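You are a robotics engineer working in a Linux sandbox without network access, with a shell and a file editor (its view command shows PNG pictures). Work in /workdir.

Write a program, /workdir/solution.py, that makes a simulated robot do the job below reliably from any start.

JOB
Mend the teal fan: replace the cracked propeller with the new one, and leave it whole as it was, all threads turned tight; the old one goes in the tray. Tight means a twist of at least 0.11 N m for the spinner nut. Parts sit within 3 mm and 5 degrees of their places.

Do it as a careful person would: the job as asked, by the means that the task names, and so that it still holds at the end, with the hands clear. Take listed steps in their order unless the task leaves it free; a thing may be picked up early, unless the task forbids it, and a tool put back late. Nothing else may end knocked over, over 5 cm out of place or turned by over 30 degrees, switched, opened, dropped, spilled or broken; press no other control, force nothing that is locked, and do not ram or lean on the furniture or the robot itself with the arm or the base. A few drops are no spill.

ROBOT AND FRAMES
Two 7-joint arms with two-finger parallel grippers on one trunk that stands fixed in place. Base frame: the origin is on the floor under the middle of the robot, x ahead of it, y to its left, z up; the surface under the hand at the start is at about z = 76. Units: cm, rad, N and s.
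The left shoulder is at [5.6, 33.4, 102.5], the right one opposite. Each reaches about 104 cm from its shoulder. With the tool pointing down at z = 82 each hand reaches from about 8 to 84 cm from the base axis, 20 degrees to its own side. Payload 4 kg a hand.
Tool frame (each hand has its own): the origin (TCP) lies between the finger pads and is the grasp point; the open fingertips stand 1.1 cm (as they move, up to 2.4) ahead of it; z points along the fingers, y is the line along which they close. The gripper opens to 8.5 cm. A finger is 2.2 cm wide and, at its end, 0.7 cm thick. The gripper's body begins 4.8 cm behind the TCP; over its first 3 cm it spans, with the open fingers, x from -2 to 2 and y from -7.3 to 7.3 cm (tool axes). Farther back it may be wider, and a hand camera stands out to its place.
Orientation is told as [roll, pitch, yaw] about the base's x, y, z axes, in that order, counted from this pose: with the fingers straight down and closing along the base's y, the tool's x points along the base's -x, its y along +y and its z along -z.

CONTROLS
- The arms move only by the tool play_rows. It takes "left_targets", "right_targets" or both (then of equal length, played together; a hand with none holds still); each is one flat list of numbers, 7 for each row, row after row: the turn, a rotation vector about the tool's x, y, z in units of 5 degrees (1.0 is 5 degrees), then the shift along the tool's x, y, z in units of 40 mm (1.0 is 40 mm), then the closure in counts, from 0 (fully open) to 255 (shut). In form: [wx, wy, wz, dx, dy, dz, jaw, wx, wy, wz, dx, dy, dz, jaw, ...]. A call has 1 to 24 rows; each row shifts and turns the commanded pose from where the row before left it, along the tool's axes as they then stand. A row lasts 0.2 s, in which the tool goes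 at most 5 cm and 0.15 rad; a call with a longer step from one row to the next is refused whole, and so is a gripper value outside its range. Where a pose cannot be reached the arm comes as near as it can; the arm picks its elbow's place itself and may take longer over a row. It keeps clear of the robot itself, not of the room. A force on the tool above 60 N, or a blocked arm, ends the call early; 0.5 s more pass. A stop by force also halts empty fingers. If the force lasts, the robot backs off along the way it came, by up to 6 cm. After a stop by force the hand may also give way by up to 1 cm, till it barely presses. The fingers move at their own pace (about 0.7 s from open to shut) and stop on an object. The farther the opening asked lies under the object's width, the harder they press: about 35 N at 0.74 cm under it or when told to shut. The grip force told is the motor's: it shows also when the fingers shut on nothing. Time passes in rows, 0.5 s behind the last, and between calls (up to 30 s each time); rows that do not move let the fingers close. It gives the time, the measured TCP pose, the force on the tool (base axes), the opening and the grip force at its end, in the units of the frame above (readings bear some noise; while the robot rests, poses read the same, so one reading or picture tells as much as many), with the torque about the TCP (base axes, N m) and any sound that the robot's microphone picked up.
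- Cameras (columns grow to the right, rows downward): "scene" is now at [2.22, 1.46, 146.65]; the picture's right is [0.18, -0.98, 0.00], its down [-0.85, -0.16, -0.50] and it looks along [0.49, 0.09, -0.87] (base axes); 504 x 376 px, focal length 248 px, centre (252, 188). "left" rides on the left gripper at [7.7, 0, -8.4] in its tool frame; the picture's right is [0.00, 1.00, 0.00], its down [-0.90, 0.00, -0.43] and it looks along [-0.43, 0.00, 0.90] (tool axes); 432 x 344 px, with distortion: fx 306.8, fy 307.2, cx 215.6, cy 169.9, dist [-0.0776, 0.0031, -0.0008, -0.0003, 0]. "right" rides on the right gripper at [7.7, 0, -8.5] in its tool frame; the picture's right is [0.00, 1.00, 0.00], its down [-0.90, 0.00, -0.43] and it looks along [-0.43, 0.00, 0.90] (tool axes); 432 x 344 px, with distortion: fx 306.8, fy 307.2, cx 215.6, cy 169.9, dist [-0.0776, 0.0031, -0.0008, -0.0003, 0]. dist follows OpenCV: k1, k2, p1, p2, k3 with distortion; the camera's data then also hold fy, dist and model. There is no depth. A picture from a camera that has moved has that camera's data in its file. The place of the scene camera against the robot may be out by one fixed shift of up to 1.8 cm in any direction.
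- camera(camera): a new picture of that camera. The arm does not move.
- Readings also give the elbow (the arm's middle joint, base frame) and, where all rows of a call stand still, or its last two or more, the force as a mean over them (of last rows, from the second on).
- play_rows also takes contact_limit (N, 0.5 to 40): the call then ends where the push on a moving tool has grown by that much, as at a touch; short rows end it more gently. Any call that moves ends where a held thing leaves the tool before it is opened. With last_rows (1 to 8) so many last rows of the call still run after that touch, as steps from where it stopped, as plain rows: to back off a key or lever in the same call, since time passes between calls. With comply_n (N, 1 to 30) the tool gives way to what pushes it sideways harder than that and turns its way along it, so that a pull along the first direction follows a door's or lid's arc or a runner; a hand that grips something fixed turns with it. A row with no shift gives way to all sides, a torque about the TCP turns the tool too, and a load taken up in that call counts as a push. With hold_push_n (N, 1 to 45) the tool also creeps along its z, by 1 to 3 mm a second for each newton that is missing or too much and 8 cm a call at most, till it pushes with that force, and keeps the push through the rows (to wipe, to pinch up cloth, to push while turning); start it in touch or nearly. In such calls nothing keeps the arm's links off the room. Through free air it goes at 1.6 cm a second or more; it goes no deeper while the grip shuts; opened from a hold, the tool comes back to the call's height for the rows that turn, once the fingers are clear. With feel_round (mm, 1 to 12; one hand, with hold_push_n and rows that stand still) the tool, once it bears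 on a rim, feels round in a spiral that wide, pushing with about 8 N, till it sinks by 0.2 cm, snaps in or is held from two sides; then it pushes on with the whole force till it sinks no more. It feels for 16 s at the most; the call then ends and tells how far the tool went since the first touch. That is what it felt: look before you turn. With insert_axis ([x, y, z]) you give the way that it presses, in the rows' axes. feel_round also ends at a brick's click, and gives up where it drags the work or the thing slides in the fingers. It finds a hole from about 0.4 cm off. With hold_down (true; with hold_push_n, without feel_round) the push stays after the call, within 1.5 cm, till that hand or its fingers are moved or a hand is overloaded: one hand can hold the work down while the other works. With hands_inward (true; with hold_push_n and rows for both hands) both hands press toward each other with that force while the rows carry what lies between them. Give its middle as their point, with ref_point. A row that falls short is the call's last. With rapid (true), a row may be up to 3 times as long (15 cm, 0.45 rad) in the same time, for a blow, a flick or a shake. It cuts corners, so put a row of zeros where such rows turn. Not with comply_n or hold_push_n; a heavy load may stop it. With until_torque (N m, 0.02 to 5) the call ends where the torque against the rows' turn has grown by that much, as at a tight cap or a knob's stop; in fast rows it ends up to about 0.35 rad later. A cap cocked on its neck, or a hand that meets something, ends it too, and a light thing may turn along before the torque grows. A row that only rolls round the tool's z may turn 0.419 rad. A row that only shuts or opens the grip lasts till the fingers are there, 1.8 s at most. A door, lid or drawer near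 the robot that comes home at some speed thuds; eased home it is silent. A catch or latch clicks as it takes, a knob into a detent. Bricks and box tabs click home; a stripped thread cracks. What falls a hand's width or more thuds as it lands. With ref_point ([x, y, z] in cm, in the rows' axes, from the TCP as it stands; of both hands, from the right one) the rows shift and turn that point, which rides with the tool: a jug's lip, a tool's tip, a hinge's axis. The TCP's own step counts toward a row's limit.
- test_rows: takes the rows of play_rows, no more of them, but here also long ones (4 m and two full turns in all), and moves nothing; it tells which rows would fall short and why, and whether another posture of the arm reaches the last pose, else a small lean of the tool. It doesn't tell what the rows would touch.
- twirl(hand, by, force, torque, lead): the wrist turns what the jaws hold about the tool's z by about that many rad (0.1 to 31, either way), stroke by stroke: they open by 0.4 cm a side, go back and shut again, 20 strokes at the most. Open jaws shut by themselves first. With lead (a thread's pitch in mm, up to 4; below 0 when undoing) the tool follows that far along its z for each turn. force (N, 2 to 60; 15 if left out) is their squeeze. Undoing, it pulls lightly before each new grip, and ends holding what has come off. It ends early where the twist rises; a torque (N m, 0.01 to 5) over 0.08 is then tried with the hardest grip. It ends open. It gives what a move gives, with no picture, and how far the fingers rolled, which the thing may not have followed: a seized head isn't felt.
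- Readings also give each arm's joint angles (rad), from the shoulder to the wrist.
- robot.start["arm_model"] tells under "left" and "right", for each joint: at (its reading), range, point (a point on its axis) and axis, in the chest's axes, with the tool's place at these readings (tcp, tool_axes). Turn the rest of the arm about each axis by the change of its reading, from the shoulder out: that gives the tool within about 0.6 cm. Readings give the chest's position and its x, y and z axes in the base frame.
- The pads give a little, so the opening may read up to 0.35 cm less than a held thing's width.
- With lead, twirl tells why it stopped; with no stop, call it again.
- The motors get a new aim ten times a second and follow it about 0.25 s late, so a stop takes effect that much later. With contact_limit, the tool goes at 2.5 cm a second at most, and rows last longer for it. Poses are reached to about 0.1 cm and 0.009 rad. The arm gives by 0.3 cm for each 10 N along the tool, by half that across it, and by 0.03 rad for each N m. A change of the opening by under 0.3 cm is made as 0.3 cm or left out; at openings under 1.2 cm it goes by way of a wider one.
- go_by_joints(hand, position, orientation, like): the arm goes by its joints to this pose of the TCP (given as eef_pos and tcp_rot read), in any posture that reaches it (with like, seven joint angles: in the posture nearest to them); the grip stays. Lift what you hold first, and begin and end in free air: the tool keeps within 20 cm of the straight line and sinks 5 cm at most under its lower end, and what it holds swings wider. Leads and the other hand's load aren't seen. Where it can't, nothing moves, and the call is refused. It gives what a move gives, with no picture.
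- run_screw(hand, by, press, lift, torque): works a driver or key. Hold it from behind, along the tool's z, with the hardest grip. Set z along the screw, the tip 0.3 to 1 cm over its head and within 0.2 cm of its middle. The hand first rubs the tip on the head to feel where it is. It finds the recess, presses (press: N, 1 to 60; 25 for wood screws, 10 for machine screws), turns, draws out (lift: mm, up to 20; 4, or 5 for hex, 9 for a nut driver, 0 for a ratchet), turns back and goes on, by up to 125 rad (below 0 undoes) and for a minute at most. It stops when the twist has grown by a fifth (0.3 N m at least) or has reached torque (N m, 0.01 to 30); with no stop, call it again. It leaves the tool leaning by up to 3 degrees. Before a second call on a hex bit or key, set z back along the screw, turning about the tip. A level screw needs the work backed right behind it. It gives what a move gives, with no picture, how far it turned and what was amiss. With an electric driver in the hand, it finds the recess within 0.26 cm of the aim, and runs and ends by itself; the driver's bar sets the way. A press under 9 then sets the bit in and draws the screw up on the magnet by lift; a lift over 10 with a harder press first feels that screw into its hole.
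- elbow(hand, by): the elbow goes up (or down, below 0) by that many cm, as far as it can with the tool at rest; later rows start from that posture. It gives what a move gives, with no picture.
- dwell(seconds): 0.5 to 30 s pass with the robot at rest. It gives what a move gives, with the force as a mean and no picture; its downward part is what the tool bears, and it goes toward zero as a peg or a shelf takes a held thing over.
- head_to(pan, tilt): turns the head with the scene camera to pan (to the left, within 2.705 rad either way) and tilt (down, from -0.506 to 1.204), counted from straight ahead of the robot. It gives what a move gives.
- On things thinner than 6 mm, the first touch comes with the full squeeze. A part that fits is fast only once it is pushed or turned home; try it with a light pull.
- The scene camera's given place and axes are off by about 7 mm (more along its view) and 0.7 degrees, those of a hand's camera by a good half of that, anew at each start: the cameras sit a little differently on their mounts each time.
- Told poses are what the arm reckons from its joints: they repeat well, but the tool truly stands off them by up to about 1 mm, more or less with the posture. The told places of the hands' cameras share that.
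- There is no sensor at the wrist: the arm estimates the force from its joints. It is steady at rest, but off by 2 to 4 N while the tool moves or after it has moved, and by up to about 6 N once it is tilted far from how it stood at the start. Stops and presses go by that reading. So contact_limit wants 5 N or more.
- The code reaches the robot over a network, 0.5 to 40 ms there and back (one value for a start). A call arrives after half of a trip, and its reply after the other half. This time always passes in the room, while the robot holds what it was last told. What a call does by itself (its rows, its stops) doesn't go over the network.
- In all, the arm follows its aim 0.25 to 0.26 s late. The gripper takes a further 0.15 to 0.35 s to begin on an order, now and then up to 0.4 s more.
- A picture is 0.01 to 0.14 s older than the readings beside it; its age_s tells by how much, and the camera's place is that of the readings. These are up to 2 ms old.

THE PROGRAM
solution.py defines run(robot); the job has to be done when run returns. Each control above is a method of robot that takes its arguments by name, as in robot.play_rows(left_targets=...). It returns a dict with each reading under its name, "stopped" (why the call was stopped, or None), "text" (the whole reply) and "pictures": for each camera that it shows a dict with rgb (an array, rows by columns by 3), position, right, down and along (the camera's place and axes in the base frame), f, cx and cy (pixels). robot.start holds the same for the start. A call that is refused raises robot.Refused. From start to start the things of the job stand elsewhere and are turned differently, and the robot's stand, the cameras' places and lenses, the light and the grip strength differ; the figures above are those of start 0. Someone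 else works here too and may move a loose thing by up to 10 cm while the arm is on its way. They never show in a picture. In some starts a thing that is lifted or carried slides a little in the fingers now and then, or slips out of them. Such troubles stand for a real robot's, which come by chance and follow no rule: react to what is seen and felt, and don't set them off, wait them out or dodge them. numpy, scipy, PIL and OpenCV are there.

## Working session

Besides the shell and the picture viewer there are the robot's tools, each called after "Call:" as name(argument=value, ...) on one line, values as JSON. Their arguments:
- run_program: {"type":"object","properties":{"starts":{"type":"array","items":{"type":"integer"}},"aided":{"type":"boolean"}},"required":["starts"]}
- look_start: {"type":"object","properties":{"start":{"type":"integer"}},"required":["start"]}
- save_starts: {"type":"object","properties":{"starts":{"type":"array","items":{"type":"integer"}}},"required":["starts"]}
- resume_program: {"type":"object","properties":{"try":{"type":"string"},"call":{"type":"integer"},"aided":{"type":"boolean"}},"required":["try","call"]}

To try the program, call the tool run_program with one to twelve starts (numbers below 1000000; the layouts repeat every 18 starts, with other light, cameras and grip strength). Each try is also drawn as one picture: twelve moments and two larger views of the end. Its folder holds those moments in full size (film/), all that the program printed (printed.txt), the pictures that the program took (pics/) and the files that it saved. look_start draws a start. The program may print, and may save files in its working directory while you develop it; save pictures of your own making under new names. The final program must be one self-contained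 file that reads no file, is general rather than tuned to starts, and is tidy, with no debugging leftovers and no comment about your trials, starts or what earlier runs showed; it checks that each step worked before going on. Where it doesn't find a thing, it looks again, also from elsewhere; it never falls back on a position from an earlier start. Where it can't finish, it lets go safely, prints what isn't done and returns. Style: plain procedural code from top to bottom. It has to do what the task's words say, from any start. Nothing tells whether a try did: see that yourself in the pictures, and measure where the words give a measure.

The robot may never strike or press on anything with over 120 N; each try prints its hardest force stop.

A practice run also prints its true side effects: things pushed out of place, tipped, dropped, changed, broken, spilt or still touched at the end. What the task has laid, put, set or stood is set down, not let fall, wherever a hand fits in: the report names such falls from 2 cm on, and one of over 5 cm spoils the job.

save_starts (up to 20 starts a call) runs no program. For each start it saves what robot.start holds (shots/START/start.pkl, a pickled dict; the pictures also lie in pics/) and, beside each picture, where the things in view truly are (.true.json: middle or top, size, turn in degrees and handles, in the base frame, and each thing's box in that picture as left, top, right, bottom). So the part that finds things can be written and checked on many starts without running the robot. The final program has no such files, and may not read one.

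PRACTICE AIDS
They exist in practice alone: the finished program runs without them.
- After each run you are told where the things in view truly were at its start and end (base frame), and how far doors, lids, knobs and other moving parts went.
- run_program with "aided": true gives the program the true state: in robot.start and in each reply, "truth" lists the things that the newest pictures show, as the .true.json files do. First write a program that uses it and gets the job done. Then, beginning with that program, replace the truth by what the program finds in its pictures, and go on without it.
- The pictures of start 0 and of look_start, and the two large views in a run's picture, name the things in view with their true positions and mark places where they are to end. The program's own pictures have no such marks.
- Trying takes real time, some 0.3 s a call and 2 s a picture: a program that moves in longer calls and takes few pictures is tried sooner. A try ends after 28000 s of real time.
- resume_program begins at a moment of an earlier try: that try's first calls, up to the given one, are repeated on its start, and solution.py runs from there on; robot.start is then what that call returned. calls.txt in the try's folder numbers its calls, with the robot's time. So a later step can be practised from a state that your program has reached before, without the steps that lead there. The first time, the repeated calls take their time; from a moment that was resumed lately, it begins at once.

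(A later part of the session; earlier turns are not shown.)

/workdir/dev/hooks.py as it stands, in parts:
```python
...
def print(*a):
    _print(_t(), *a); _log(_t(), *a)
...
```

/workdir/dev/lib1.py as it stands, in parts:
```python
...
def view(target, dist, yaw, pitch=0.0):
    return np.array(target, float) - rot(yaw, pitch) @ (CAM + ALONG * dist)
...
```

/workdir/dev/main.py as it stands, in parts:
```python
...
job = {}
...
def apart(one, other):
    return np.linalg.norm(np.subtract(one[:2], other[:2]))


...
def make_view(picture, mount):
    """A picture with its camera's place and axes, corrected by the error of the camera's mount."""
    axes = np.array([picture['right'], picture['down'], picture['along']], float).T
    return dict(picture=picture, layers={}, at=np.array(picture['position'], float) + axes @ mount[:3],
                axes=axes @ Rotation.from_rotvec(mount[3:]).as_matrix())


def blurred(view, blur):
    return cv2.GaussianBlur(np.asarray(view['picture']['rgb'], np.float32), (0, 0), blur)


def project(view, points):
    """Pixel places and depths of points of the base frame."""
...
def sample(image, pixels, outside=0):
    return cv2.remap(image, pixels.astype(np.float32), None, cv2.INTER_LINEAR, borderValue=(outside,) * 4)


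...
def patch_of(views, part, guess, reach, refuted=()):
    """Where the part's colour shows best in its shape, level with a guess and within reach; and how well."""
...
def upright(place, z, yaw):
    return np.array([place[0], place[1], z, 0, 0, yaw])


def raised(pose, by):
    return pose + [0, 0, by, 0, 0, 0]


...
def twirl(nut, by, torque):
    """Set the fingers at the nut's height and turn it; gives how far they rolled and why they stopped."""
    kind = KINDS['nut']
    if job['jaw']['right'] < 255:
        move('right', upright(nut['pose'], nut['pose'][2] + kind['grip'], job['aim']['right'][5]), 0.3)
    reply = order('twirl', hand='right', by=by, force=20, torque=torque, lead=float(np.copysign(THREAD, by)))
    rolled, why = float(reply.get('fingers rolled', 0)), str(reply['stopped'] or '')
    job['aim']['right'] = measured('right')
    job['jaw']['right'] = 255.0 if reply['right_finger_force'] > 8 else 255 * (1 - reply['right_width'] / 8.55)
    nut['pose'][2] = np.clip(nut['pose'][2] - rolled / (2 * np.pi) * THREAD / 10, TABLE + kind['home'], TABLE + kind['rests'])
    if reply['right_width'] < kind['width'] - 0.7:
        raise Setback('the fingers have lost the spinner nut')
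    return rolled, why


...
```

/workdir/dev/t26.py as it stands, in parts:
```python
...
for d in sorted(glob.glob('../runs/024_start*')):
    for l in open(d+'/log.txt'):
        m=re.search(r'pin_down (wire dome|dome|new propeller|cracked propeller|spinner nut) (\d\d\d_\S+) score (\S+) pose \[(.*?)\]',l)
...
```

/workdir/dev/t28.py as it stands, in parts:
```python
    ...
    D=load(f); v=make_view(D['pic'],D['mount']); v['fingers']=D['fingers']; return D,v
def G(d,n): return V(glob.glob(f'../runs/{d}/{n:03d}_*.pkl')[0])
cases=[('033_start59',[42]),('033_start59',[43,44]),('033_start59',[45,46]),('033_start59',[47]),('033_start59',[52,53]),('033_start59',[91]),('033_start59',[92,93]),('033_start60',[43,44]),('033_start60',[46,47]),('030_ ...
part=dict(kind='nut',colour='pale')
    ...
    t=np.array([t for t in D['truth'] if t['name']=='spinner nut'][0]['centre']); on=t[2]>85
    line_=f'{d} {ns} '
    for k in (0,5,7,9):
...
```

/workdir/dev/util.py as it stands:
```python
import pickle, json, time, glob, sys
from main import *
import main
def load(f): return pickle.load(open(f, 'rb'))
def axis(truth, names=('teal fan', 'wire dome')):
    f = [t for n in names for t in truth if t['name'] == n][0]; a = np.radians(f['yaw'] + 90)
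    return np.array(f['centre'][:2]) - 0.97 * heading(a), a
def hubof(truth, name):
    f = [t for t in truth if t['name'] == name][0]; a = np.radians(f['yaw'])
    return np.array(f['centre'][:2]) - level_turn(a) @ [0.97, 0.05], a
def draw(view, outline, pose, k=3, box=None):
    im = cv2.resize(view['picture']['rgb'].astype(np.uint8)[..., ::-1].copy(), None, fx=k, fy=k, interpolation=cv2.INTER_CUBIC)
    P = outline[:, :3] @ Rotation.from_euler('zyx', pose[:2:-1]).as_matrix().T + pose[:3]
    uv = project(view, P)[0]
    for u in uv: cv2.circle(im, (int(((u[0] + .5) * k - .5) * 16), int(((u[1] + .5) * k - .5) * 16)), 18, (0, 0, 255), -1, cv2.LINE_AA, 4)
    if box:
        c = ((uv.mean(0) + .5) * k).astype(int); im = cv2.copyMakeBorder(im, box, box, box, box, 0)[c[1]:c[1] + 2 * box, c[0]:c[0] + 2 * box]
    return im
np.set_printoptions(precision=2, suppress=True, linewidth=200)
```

```bash
cd /workdir/dev; cat > t29.py <<'E'
from util import *
import main,re
def cm(mode):
    def colour_map(view, colour, centre, z, reach, step):
        shifts = np.arange(-reach, reach + step / 2, step)
        x, y = np.meshgrid(centre[0] + shifts, centre[1] + shifts, indexing='ij')
        places = np.stack([x, y, np.full_like(x, z)], -1)
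        hsv = cv2.cvtColor(blurred(view, 0.8) / 255, cv2.COLOR_RGB2HSV) * [1, 255, 255]
        pale=(hsv[...,1]<85)&(hsv[...,2]>85); V=hsv[...,2]; ref=np.percentile(V,99.7)
        if mode==0: shows=pale
        elif mode==1: shows=pale*np.minimum(V/ref,1)
        elif mode==2: shows=pale*np.minimum(V/ref/.85,1)**2
        elif mode==3: shows=(hsv[...,1]<55)*np.minimum(V/ref/.85,1)**2
        elif mode==4: shows=(hsv[...,1]<70)&(V>.68*ref)
        shows=np.float32(shows)
        for finger in view.get('fingers', ()): cv2.fillConvexPoly(shows, finger, 0)
        return sample(shows, project(view, places)[0]), places
    return colour_map
def V(f):
    D=load(f); v=make_view(D['pic'],D['mount']); v['fingers']=D['fingers']; return D,v
def G(d,n): return V(glob.glob(f'../runs/{d}/{n:03d}_*.pkl')[0])
cases=[('033_start59',[42]),('033_start59',[43,44]),('033_start59',[45,46]),('033_start59',[47]),('033_start59',[52,53]),('033_start59',[91]),('033_start59',[92,93]),('033_start60',[43,44]),('033_start60',[46,47]),('033_start60',[56,57]),('030_start48',[71,72]),('030_start48',[79,80]),('033_start57',[52,53]),('033_start61',[107,108])]
for d in sorted(glob.glob('../runs/030_start*')):
    m=re.search(r'pin_down spinner nut (\d\d\d)_right_set_down',open(d+'/log.txt').read()); cases.append((d[8:],[int(m.group(1))]))
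part=dict(kind='nut',colour='pale')
for d,ns in cases:
    DV=[G(d,n) for n in ns]; D=DV[-1][0]; views=[v for _,v in DV]; job.update(fan=D['fan'],parts=[])
    t=np.array([t for t in D['truth'] if t['name']=='spinner nut'][0]['centre']); on=t[2]>85
    line_=f'{d} {ns} '
    for k in range(5):
        main.colour_map=cm(k)
        g=upright(t,90 if on else 76,0); Z=np.arange(-3 if on else 0,4.6,.6) if len(ns)>1 else [0]
        p,s=max((patch_of(views,part,raised(g,z),2.5) for z in Z),key=lambda x:x[1])
        f=max(patch_of(views,part,raised(upright(D['fan'] if on else t,g[2],0),z),14,[t])[1] for z in Z)
        line_+=f' | {s:.2f} ({apart(p,t):.1f}) {f:.2f}'
    print(line_)
E
python3 t29.py
```

```text
033_start59 [42]  | 0.80 (0.7) 0.74 | 0.67 (0.6) 0.57 | 0.71 (0.6) 0.57 | 0.72 (0.6) 0.44 | 0.75 (0.6) 0.43
033_start59 [43, 44]  | 0.50 (2.7) 0.51 | 0.51 (0.4) 0.24 | 0.56 (0.4) 0.26 | 0.67 (0.5) 0.25 | 0.73 (0.4) 0.31
033_start59 [45, 46]  | 0.62 (0.3) 0.57 | 0.61 (0.4) 0.44 | 0.65 (0.4) 0.46 | 0.71 (0.4) 0.45 | 0.79 (0.4) 0.44
033_start59 [47]  | 0.67 (0.5) 0.65 | 0.70 (0.5) 0.60 | 0.77 (0.5) 0.60 | 0.85 (0.5) 0.44 | 0.87 (0.5) 0.45
033_start59 [52, 53]  | 0.64 (2.4) 0.61 | 0.67 (0.1) 0.43 | 0.73 (0.1) 0.43 | 0.81 (0.1) 0.45 | 0.85 (0.1) 0.44
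033_start59 [91]  | 0.67 (0.6) 0.53 | 0.72 (0.6) 0.44 | 0.77 (0.6) 0.53 | 0.83 (0.6) 0.44 | 0.86 (0.6) 0.45
033_start59 [92, 93]  | 0.47 (2.7) 0.53 | 0.56 (0.1) 0.44 | 0.61 (0.1) 0.46 | 0.73 (0.1) 0.45 | 0.70 (0.1) 0.45
033_start60 [43, 44]  | 0.73 (0.3) 0.50 | 0.61 (0.3) 0.46 | 0.64 (0.3) 0.49 | 0.70 (0.3) 0.35 | 0.67 (0.5) 0.35
033_start60 [46, 47]  | 0.82 (0.3) 0.42 | 0.75 (0.3) 0.21 | 0.76 (0.3) 0.20 | 0.75 (0.3) 0.20 | 0.74 (0.3) 0.18
033_start60 [56, 57]  | 0.83 (0.1) 0.38 | 0.78 (0.1) 0.20 | 0.80 (0.1) 0.20 | 0.79 (0.1) 0.19 | 0.81 (0.1) 0.18
030_start48 [71, 72]  | 0.87 (0.1) 0.29 | 0.77 (0.1) 0.23 | 0.84 (0.1) 0.23 | 0.84 (0.1) 0.22 | 0.85 (0.1) 0.22
030_start48 [79, 80]  | 0.84 (0.1) 0.50 | 0.76 (0.1) 0.42 | 0.78 (0.1) 0.41 | 0.79 (0.1) 0.41 | 0.79 (0.3) 0.37
033_start57 [52, 53]  | 0.91 (0.3) 0.46 | 0.84 (0.3) 0.35 | 0.88 (0.3) 0.40 | 0.88 (0.3) 0.17 | 0.88 (0.3) 0.25
033_start61 [107, 108]  | 0.90 (0.1) 0.60 | 0.88 (0.1) 0.57 | 0.90 (0.1) 0.58 | 0.90 (0.1) 0.26 | 0.92 (0.1) 0.39
030_start17 [45]  | 0.95 (0.1) 0.17 | 0.86 (0.1) 0.16 | 0.86 (0.1) 0.17 | 0.85 (0.1) 0.08 | 0.83 (0.1) 0.11
030_start43 [42]  | 0.96 (0.1) 0.52 | 0.84 (0.1) 0.48 | 0.85 (0.1) 0.51 | 0.81 (0.1) 0.63 | 0.80 (0.1) 0.55
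030_start47 [42]  | 0.92 (0.4) 0.25 | 0.86 (0.1) 0.14 | 0.88 (0.1) 0.11 | 0.87 (0.1) 0.11 | 0.88 (0.1) 0.06
030_start48 [42]  | 0.96 (0.1) 0.10 | 0.84 (0.1) 0.07 | 0.85 (0.1) 0.06 | 0.84 (0.1) 0.02 | 0.80 (0.1) 0.03
030_start49 [42]  | 0.95 (0.3) 0.08 | 0.84 (0.3) 0.05 | 0.84 (0.3) 0.04 | 0.85 (0.3) 0.05 | 0.81 (0.1) 0.02
030_start50 [42]  | 0.94 (0.1) 0.10 | 0.85 (0.1) 0.06 | 0.86 (0.1) 0.06 | 0.85 (0.1) 0.05 | 0.82 (0.1) 0.02
030_start51 [42]  | 0.93 (0.3) 0.56 | 0.85 (0.3) 0.50 | 0.88 (0.1) 0.55 | 0.39 (0.3) 0.49 | 0.84 (0.3) 0.54
030_start52 [42]  | 0.94 (0.3) 0.59 | 0.86 (0.3) 0.53 | 0.86 (0.3) 0.55 | 0.87 (0.3) 0.16 | 0.84 (0.1) 0.30
030_start53 [42]  | 0.92 (0.3) 0.30 | 0.83 (0.1) 0.28 | 0.87 (0.1) 0.29 | 0.84 (0.1) 0.15 | 0.85 (0.1) 0.26
030_start54 [42]  | 0.96 (0.1) 0.10 | 0.87 (0.1) 0.07 | 0.87 (0.1) 0.06 | 0.83 (0.1) 0.04 | 0.83 (0.1) 0.03
030_start55 [42]  | 0.94 (0.3) 0.12 | 0.84 (0.1) 0.07 | 0.85 (0.1) 0.08 | 0.82 (0.1) 0.06 | 0.81 (0.1) 0.08
030_start56 [42]  | 0.93 (0.1) 0.64 | 0.86 (0.1) 0.55 | 0.86 (0.1) 0.65 | 0.84 (0.1) 0.32 | 0.85 (0.1) 0.56
```

```bash
cd /workdir/dev; cat build.sh; cat pl.py; wc -l part1.py part2.py; cat part1.py
```

```text
#!/bin/bash
cd /workdir/dev && cat part1.py part2.py > main.py && python3 -c "import main" && if [ "$1" = final ]; then cp main.py ../solution.py; else cat main.py hooks.py $1 > ../solution.py; fi
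import re
def rep(s,a,b):
    assert s.count(a)==1,(s.count(a),a); return s.replace(a,b)
def fn(s,name,new):
    a=s.index('def %s('%name); b=re.search(r'\n\n\n',s[a:]); b=a+b.start()+1 if b else len(s)
    return s[:a]+new.strip('\n')+'\n'+s[b:]
def drop(s,name):
    a=s.index('def %s('%name); b=a+re.search(r'\n\n\n',s[a:]).end()
    return s[:a]+s[b:]
  295 part1.py
 1010 part2.py
 1305 total
"""Mend the teal fan: take off clips, dome and nut, swap the propeller, and close it again.

Lengths are in cm and angles in rad, in the base frame.  A pose is [x, y, z, roll, pitch, yaw];
the pose of a part is that of the middle of its underside.
"""
from contextlib import suppress

import cv2
import numpy as np
from scipy.optimize import least_squares
from scipy.spatial.transform import Rotation

TABLE = 76.0
OVER_FAN = TABLE + 26.5
FREE_DEPTH = 42.0  # of the bench, from its front edge to the things that stand at the back
THIRD = 2 * np.pi / 3
POST_CIRCLE = 12.7
THREAD = 1.25  # mm a turn
TIGHT = 0.19  # N m
SHOULDER = {'left': np.array([5.6, 33.4, 102.5]), 'right': np.array([5.6, -33.4, 102.5])}
SIDE = {'left': 1, 'right': -1}
MID_YAW = {'left': 2.4, 'right': -2.4}
WRIST_TO_TOOL = 31.0
UP = np.array([0, 0, 1.0])
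FINGERS_DOWN = np.diag([-1.0, 1.0, -1.0])

# Hue in degrees, saturation and value from 0 to 255, each as (least, most).
COLOURS = {'teal': ((110, 195), (35, 255), (35, 255)), 'blue': ((198, 240), (40, 255), (25, 255)),
           'yellow': ((35, 65), (60, 175), (50, 255)), 'red': ((-20, 16), (100, 255), (35, 255)),
           'wood': ((16, 36), (105, 255), (22, 255)), 'pale': ((-60, 300), (0, 85), (85, 255)),
           'dark': ((-60, 300), (0, 105), (0, 150))}

job = {}


class Setback(Exception):
    """A step went wrong in a way that another attempt may put right."""


# ---------------------------------------------------------------- geometry

def level_turn(angle):
    return np.array([[np.cos(angle), -np.sin(angle)], [np.sin(angle), np.cos(angle)]])


def heading(angle):
    return np.array([np.cos(angle), np.sin(angle)])


def disc(radius):
    return circle(radius, 0, 20)[None, :, :2]


def nearest(angle, wanted, period=2 * np.pi):
    """The angle, shifted by whole periods to lie as near as it can to the wanted one."""
    return angle + period * np.round((wanted - angle) / period)


def apart(one, other):
    return np.linalg.norm(np.subtract(one[:2], other[:2]))


# ---------------------------------------------------------------- outlines of the things
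# An outline is a list of points [x, y, z, tangent (3), wire width]; a width of 0 marks an edge.

def circle(radius, z, count, wire=0.0, x=0.0, half_arc=np.pi):
    t = ((np.arange(count) + 0.5) / count * 2 - 1) * half_arc
    flat = np.zeros(count)
    return np.stack([x + radius * np.cos(t), radius * np.sin(t), flat + z,
                     -np.sin(t), np.cos(t), flat, flat + wire], 1)


def line(start, end, count, wire=0.0):
    start, way = np.array(start, float), np.subtract(end, start)
    t = (np.arange(count)[:, None] + 0.5) / count
    return np.c_[start + t * way, np.tile(way / np.linalg.norm(way), (count, 1)), np.full(count, wire)]


def all_round(times, *pieces):
    piece = np.vstack(pieces)
    turns = Rotation.from_euler('z', np.arange(times)[:, None] * 2 * np.pi / times).as_matrix()
    return np.vstack([np.c_[piece[:, :3] @ t.T, piece[:, 3:6] @ t.T, piece[:, 6]] for t in turns])


def on_side(foot, top, length):
    """The outline of a round part that lies with its top towards x."""
    ends = [circle(radius, x, 12, half_arc=np.pi / 2)[:, [2, 1, 0, 5, 4, 3, 6]]
            for radius, x in ((foot, -length / 2), (top, length / 2))]
    sides = [line((-length / 2, y, 0), (length / 4, y, 0), 8) for y in (-foot, foot)]
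    return np.vstack(ends + sides) + [0, 0, max(foot, top), 0, 0, 0, 0]


DOME_RING = circle(7.0, 3.82, 72, 0.3)
DOME_RINGS = np.vstack([DOME_RING, circle(11.44, 0.55, 72, 0.45)])
DOME = np.vstack([DOME_RINGS, circle(1.92, 5.65, 16),
                  all_round(48, line((4.0, 0, 3.7), (8.8, 0, 3.4), 3, 0.15))])
EYELET = np.vstack([circle(1.06, 0.55, 20), circle(0.45, 0.55, 10)])
EYELETS = all_round(3, circle(1.06, 0.6, 16, x=POST_CIRCLE, half_arc=2.4),
                    circle(0.45, 0.6, 8, x=POST_CIRCLE))
POST = np.vstack([circle(0.19, 0, 12), line((0, 0.28, -0.25), (0, 0.28, -1), 5),
                  line((0, -0.28, -0.25), (0, -0.28, -1), 5)])
CLIPS_ON = all_round(3, circle(0.93, 2.28, 20, x=POST_CIRCLE))
CAGE_RIM = circle(11.45, 0.0, 96, 0.5)
CAGE = np.vstack([CAGE_RIM, circle(11.7, 0.0, 48), circle(11.2, 0.0, 48),
                  all_round(48, line((7.8, 0, -3.42), (10.0, 0, -3.05), 2, 0.15))])
BRACKETS = all_round(3, line((11.9, 0.92, 0.1), (13.7, 0.92, 0.1), 6),
                     line((11.9, -0.92, 0.1), (13.7, -0.92, 0.1), 6),
                     line((13.75, -0.9, 0.1), (13.75, 0.9, 0.1), 6))
CLIP = np.vstack([circle(0.93, 1.76, 32), circle(0.76, 0.0, 10, half_arc=1.1)])
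NUT = np.vstack([circle(1.53, 2.25, 36), circle(1.62, 0.0, 14, half_arc=1.1)])
HUB = np.vstack([circle(1.89, 2.98, 36), circle(0.4, 2.86, 16)])
BLADE = np.array([(1.5, -0.7), (5.3, -4.7), (7.2, -4.4), (9.0, -2.0), (9.4, 0.6), (8.6, 3.0), (6.2, 4.8),
                  (4.6, 4.2), (1.5, 0.7)])
BLADES = np.array([BLADE @ level_turn(k * THIRD).T for k in range(3)])
TRAY = 11.2 * np.array([[(1, 1), (-1, 1), (-1, -1), (1, -1)]])

# Per kind of part: its outline and the support at which that is plain; its radius; the height of the
# TCP over its underside, its width in the fingers and the opening before the grip; and the heights
# of its underside over the table: where it meets the shaft or post, where it comes to rest on that,
# where it is home, and about where it lands if it falls onto the fan.
KINDS = {'clip': dict(outline=CLIP, plain=0.5, radius=1.0, grip=2.75, width=1.85, gape=4.2,
                      meets=17.6, rests=16.48, home=16.3, lands=18.5),
         'nut': dict(outline=NUT, plain=0.5, radius=1.7, grip=3.0, width=3.34, gape=5.6,
                     meets=17.6, rests=16.95, home=16.2, lands=14.0),
         'hub': dict(outline=HUB, plain=0.5, radius=9.5, grip=4.25, width=3.72, gape=6.0,
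                     meets=17.65, rests=13.22, home=13.22, lands=15.5),
         'dome': dict(outline=DOME, plain=0.35, radius=13.8, grip=6.35, width=4.38, gape=7.2,
                      meets=17.4, rests=15.78, home=15.78, lands=17.0)}
# The coloured patch of each kind: its shape, its height, the fineness of the search and its turns.
PATCHES = {'clip': (disc(0.95), 1.4, 0.15, [0]), 'nut': (disc(1.65), 2.1, 0.2, [0]),
           'hub': (BLADES, 1.2, 0.4, np.arange(12) * THIRD / 12), 'dome': (disc(3.0), 4.2, 0.3, [0])}
LIES = {'clip': {'upright': CLIP, 'on its side': on_side(0.76, 0.9, 1.7),
                 'upside down': np.vstack([circle(0.76, 1.85, 24), circle(0.34, 1.85, 12),
                                           circle(0.93, 0.2, 10, half_arc=1.1)])},
        'nut': {'upright': NUT, 'on its side': on_side(1.65, 1.5, 2.2),
                'upside down': np.vstack([circle(1.66, 2.25, 36), circle(0.47, 2.25, 16)])}}
SPOKE_TURNS = np.linspace(-1, 1, 24) * np.pi / 48
SEARCH = [(0, 0)] + [radius * heading(k * np.pi / 3 + turn) for radius, turn in ((0.15, 0), (0.28, 0.5)) for k in range(6)]
FAN_Z = TABLE + KINDS['dome']['home']


# ---------------------------------------------------------------- pictures

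def make_view(picture, mount):
    """A picture with its camera's place and axes, corrected by the error of the camera's mount."""
    axes = np.array([picture['right'], picture['down'], picture['along']], float).T
    return dict(picture=picture, layers={}, at=np.array(picture['position'], float) + axes @ mount[:3],
                axes=axes @ Rotation.from_rotvec(mount[3:]).as_matrix())


def blurred(view, blur):
    return cv2.GaussianBlur(np.asarray(view['picture']['rgb'], np.float32), (0, 0), blur)


def project(view, points):
    """Pixel places and depths of points of the base frame."""
    picture = view['picture']
    seen = (points - view['at']) @ view['axes']
    depth = np.maximum(seen[..., 2], 0.1)
    x, y = seen[..., 0] / depth, seen[..., 1] / depth
    k1, k2, p1, p2, k3 = picture.get('dist', np.zeros(5))
    r2 = np.minimum(x * x + y * y, 2.0)
    bulge = 1 + r2 * (k1 + r2 * (k2 + r2 * k3))
    u = picture['cx'] + picture['f'] * (x * bulge + 2 * p1 * x * y + p2 * (r2 + 2 * x * x))
    v = picture['cy'] + picture.get('fy', picture['f']) * (y * bulge + 2 * p2 * x * y + p1 * (r2 + 2 * y * y))
    return np.stack([u, v], -1), depth


def sample(image, pixels, outside=0):
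    return cv2.remap(image, pixels.astype(np.float32), None, cv2.INTER_LINEAR, borderValue=(outside,) * 4)


def layers(view, blur):
    """The picture's whiteness and its colour gradients, on a log scale so that shade matters little."""
    if blur not in view['layers']:
        image = np.log(blurred(view, blur) + 25)
        view['layers'][blur] = (image.min(2), cv2.Sobel(image, cv2.CV_32F, 1, 0) / 8,
                                cv2.Sobel(image, cv2.CV_32F, 0, 1) / 8)
    return view['layers'][blur]


def evidence(view, outline, poses, blur):
    """For each pose, how plainly the picture shows the outline there, from 0 to 1."""
    turns = Rotation.from_euler('xyz', poses[:, 3:] * [1, 1, 0]) * Rotation.from_euler('z', poses[:, 5:])
    turns = turns.as_matrix().transpose(0, 2, 1)
    points = outline[:, :3] @ turns + poses[:, None, :3]
    pixels, depth = project(view, points)
    along = project(view, points + 0.05 * outline[:, 3:6] @ turns)[0] - pixels
    across = along[..., ::-1] * [1, -1] / (np.linalg.norm(along, axis=-1, keepdims=True) + 1e-9)
    white, slope_u, slope_v = layers(view, blur)
    total = np.zeros(len(poses))
    wire = outline[:, 6] > 0
    if wire.any():
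        half = 0.5 * outline[wire, 6] * view['picture']['f'] / depth[:, wire] + blur + 0.7
        middle, side = pixels[:, wire], across[:, wire] * half[..., None]
        one, other = sample(white, middle + side, 9), sample(white, middle - side, 9)
        ridge = sample(white, middle + 0.2 * side) + sample(white, middle - 0.2 * side) - one - other
        total += np.tanh(np.maximum(ridge - 0.3 * np.abs(one - other), 0) / 0.8).sum(1)
    if not wire.all():
        middle, side = pixels[:, ~wire], across[:, ~wire]
        step = sample(slope_u, middle) * side[..., :1] + sample(slope_v, middle) * side[..., 1:]
        step = np.linalg.norm(step, axis=-1) * (blur + 0.7)
        total += (step / (step + 0.1)).sum(1)
    return total / len(outline)


def support(views, outline, poses, blur=0.7):
    poses = np.atleast_2d(poses)
    return np.concatenate([np.mean([evidence(view, outline, poses[i:i + 2000], blur) for view in views], 0)
                           for i in range(0, len(poses), 2000)])


def fit(views, outline, pose, spread, blurs=(1.5, 1.0, 0.7)):
    """The pose near the given one at which the outline fits best, and its support there."""
    draws = np.random.default_rng(0)
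    pose, scatter = np.array(pose, float), np.diag(np.square(spread, dtype=float))
    for blur in np.repeat(blurs, 4):
        poses = draws.multivariate_normal(pose, scatter, 320, check_valid='ignore', method='eigh')
        best = poses[np.argsort(-support(views, outline, poses, blur))[:24]]
        pose, scatter = best.mean(0), 1.6 * np.cov(best.T)
    return pose, support(views, outline, pose)[0]


def scan(views, outline, pose, reach, step, blur):
    """The pose, shifted over a level grid, at which the outline fits best."""
    shifts = np.arange(-reach, reach + step / 2, step)
    poses = np.tile(np.array(pose, float), (len(shifts) ** 2, 1))
    poses[:, :2] += np.stack(np.meshgrid(shifts, shifts), -1).reshape(-1, 2)
    return poses[support(views, outline, poses, blur).argmax()]


def best_turn(views, outline, pose, turns):
    """The pose, turned by one of the given angles, that fits best; in doubt, the unturned one."""
    poses = np.tile(pose, (len(turns), 1))
    poses[:, 5] += turns
    return poses[(support(views, outline, poses, 1.0) + 0.04 * (turns == 0)).argmax()]


def fit_guard(views, wires, lugs, pose, spread):
    """Fit a wire guard: its 48 spokes give the fine yaw and its three lugs the coarse one."""
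    pose = best_turn(views, wires, pose, SPOKE_TURNS)
    pose = best_turn(views, lugs, pose, np.arange(-8, 8) * np.pi / 24)
    return fit(views, wires, pose, [*spread, 0.005], (1.0, 0.7))


def colour_map(view, colour, centre, z, reach, step):
    """Where a level plane shows the colour, as a grid in x and y, with the places of its cells."""
    shifts = np.arange(-reach, reach + step / 2, step)
    x, y = np.meshgrid(centre[0] + shifts, centre[1] + shifts, indexing='ij')
    places = np.stack([x, y, np.full_like(x, z)], -1)
    hsv = cv2.cvtColor(blurred(view, 0.8) / 255, cv2.COLOR_RGB2HSV) * [1, 255, 255]
    hsv[..., 0] = (hsv[..., 0] + 60) % 360 - 60
    shows = np.zeros(hsv.shape[:2], np.float32)
    for name in colour.split(' or '):
        least, most = np.array(COLOURS[name]).T
        shows[np.all((hsv >= least) & (hsv <= most), -1)] = 1
    for finger in view.get('fingers', ()):
        cv2.fillConvexPoly(shows, finger, 0)
    return sample(shows, project(view, places)[0]), places


def match(views, colour, corners, centre, z, reach, step, turns=(0.0,), not_at=()):
    """The pose at which polygons of a colour stand out most from their border, and how well (up to 1).

    Circles [x, y, radius] can be left out of the search."""
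    size = np.linalg.norm(corners, axis=-1).max()
    border = int(np.ceil(min(1.5, 0.7 * size) / step))
    half = int(np.ceil(size / step)) + border + 1
    maps = [colour_map(view, colour, centre, z, reach + half * step, step) for view in views]
    shows, middles = np.mean([shown for shown, _ in maps], 0), maps[0][1][half:-half, half:-half]
    barred = sum(np.linalg.norm(middles[..., :2] - (x, y), axis=-1) < radius for x, y, radius in not_at)
    best = (-np.inf, None)
    for turn in turns:
        inside = np.zeros((2 * half + 1,) * 2, np.uint8)
        for polygon in corners @ level_turn(turn).T:
            cv2.fillPoly(inside, [np.round((polygon[:, ::-1] / step + half) * 16).astype(np.int32)], 1, shift=4)
        round_it = cv2.dilate(inside, cv2.getStructuringElement(cv2.MORPH_ELLIPSE, (2 * border + 1,) * 2)) - inside
        template = np.float32(inside / inside.sum() - round_it / round_it.sum())
        scores = cv2.matchTemplate(shows, template, cv2.TM_CCORR) - barred
        cell = np.unravel_index(scores.argmax(), scores.shape)
        if scores[cell] > best[0]:
            best = (scores[cell], np.array([*middles[cell], 0, 0, turn]))
    return best[1], best[0]


def facing(view, pose):
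    """The pose of a round part, turned so that its outline's foot is on the camera's side."""
    towards = view['at'][:2] - pose[:2]
    return np.array([*pose[:5], np.arctan2(towards[1], towards[0])])


def brightness(view, points, pose):
    """How bright the picture mostly is, from 0 to 255, at points of a part."""
    places = points[:, :3] @ Rotation.from_euler('z', pose[5]).as_matrix().T + pose[:3]
    return np.median(sample(blurred(view, 0.8), project(view, places[None])[0]).max(-1))
```

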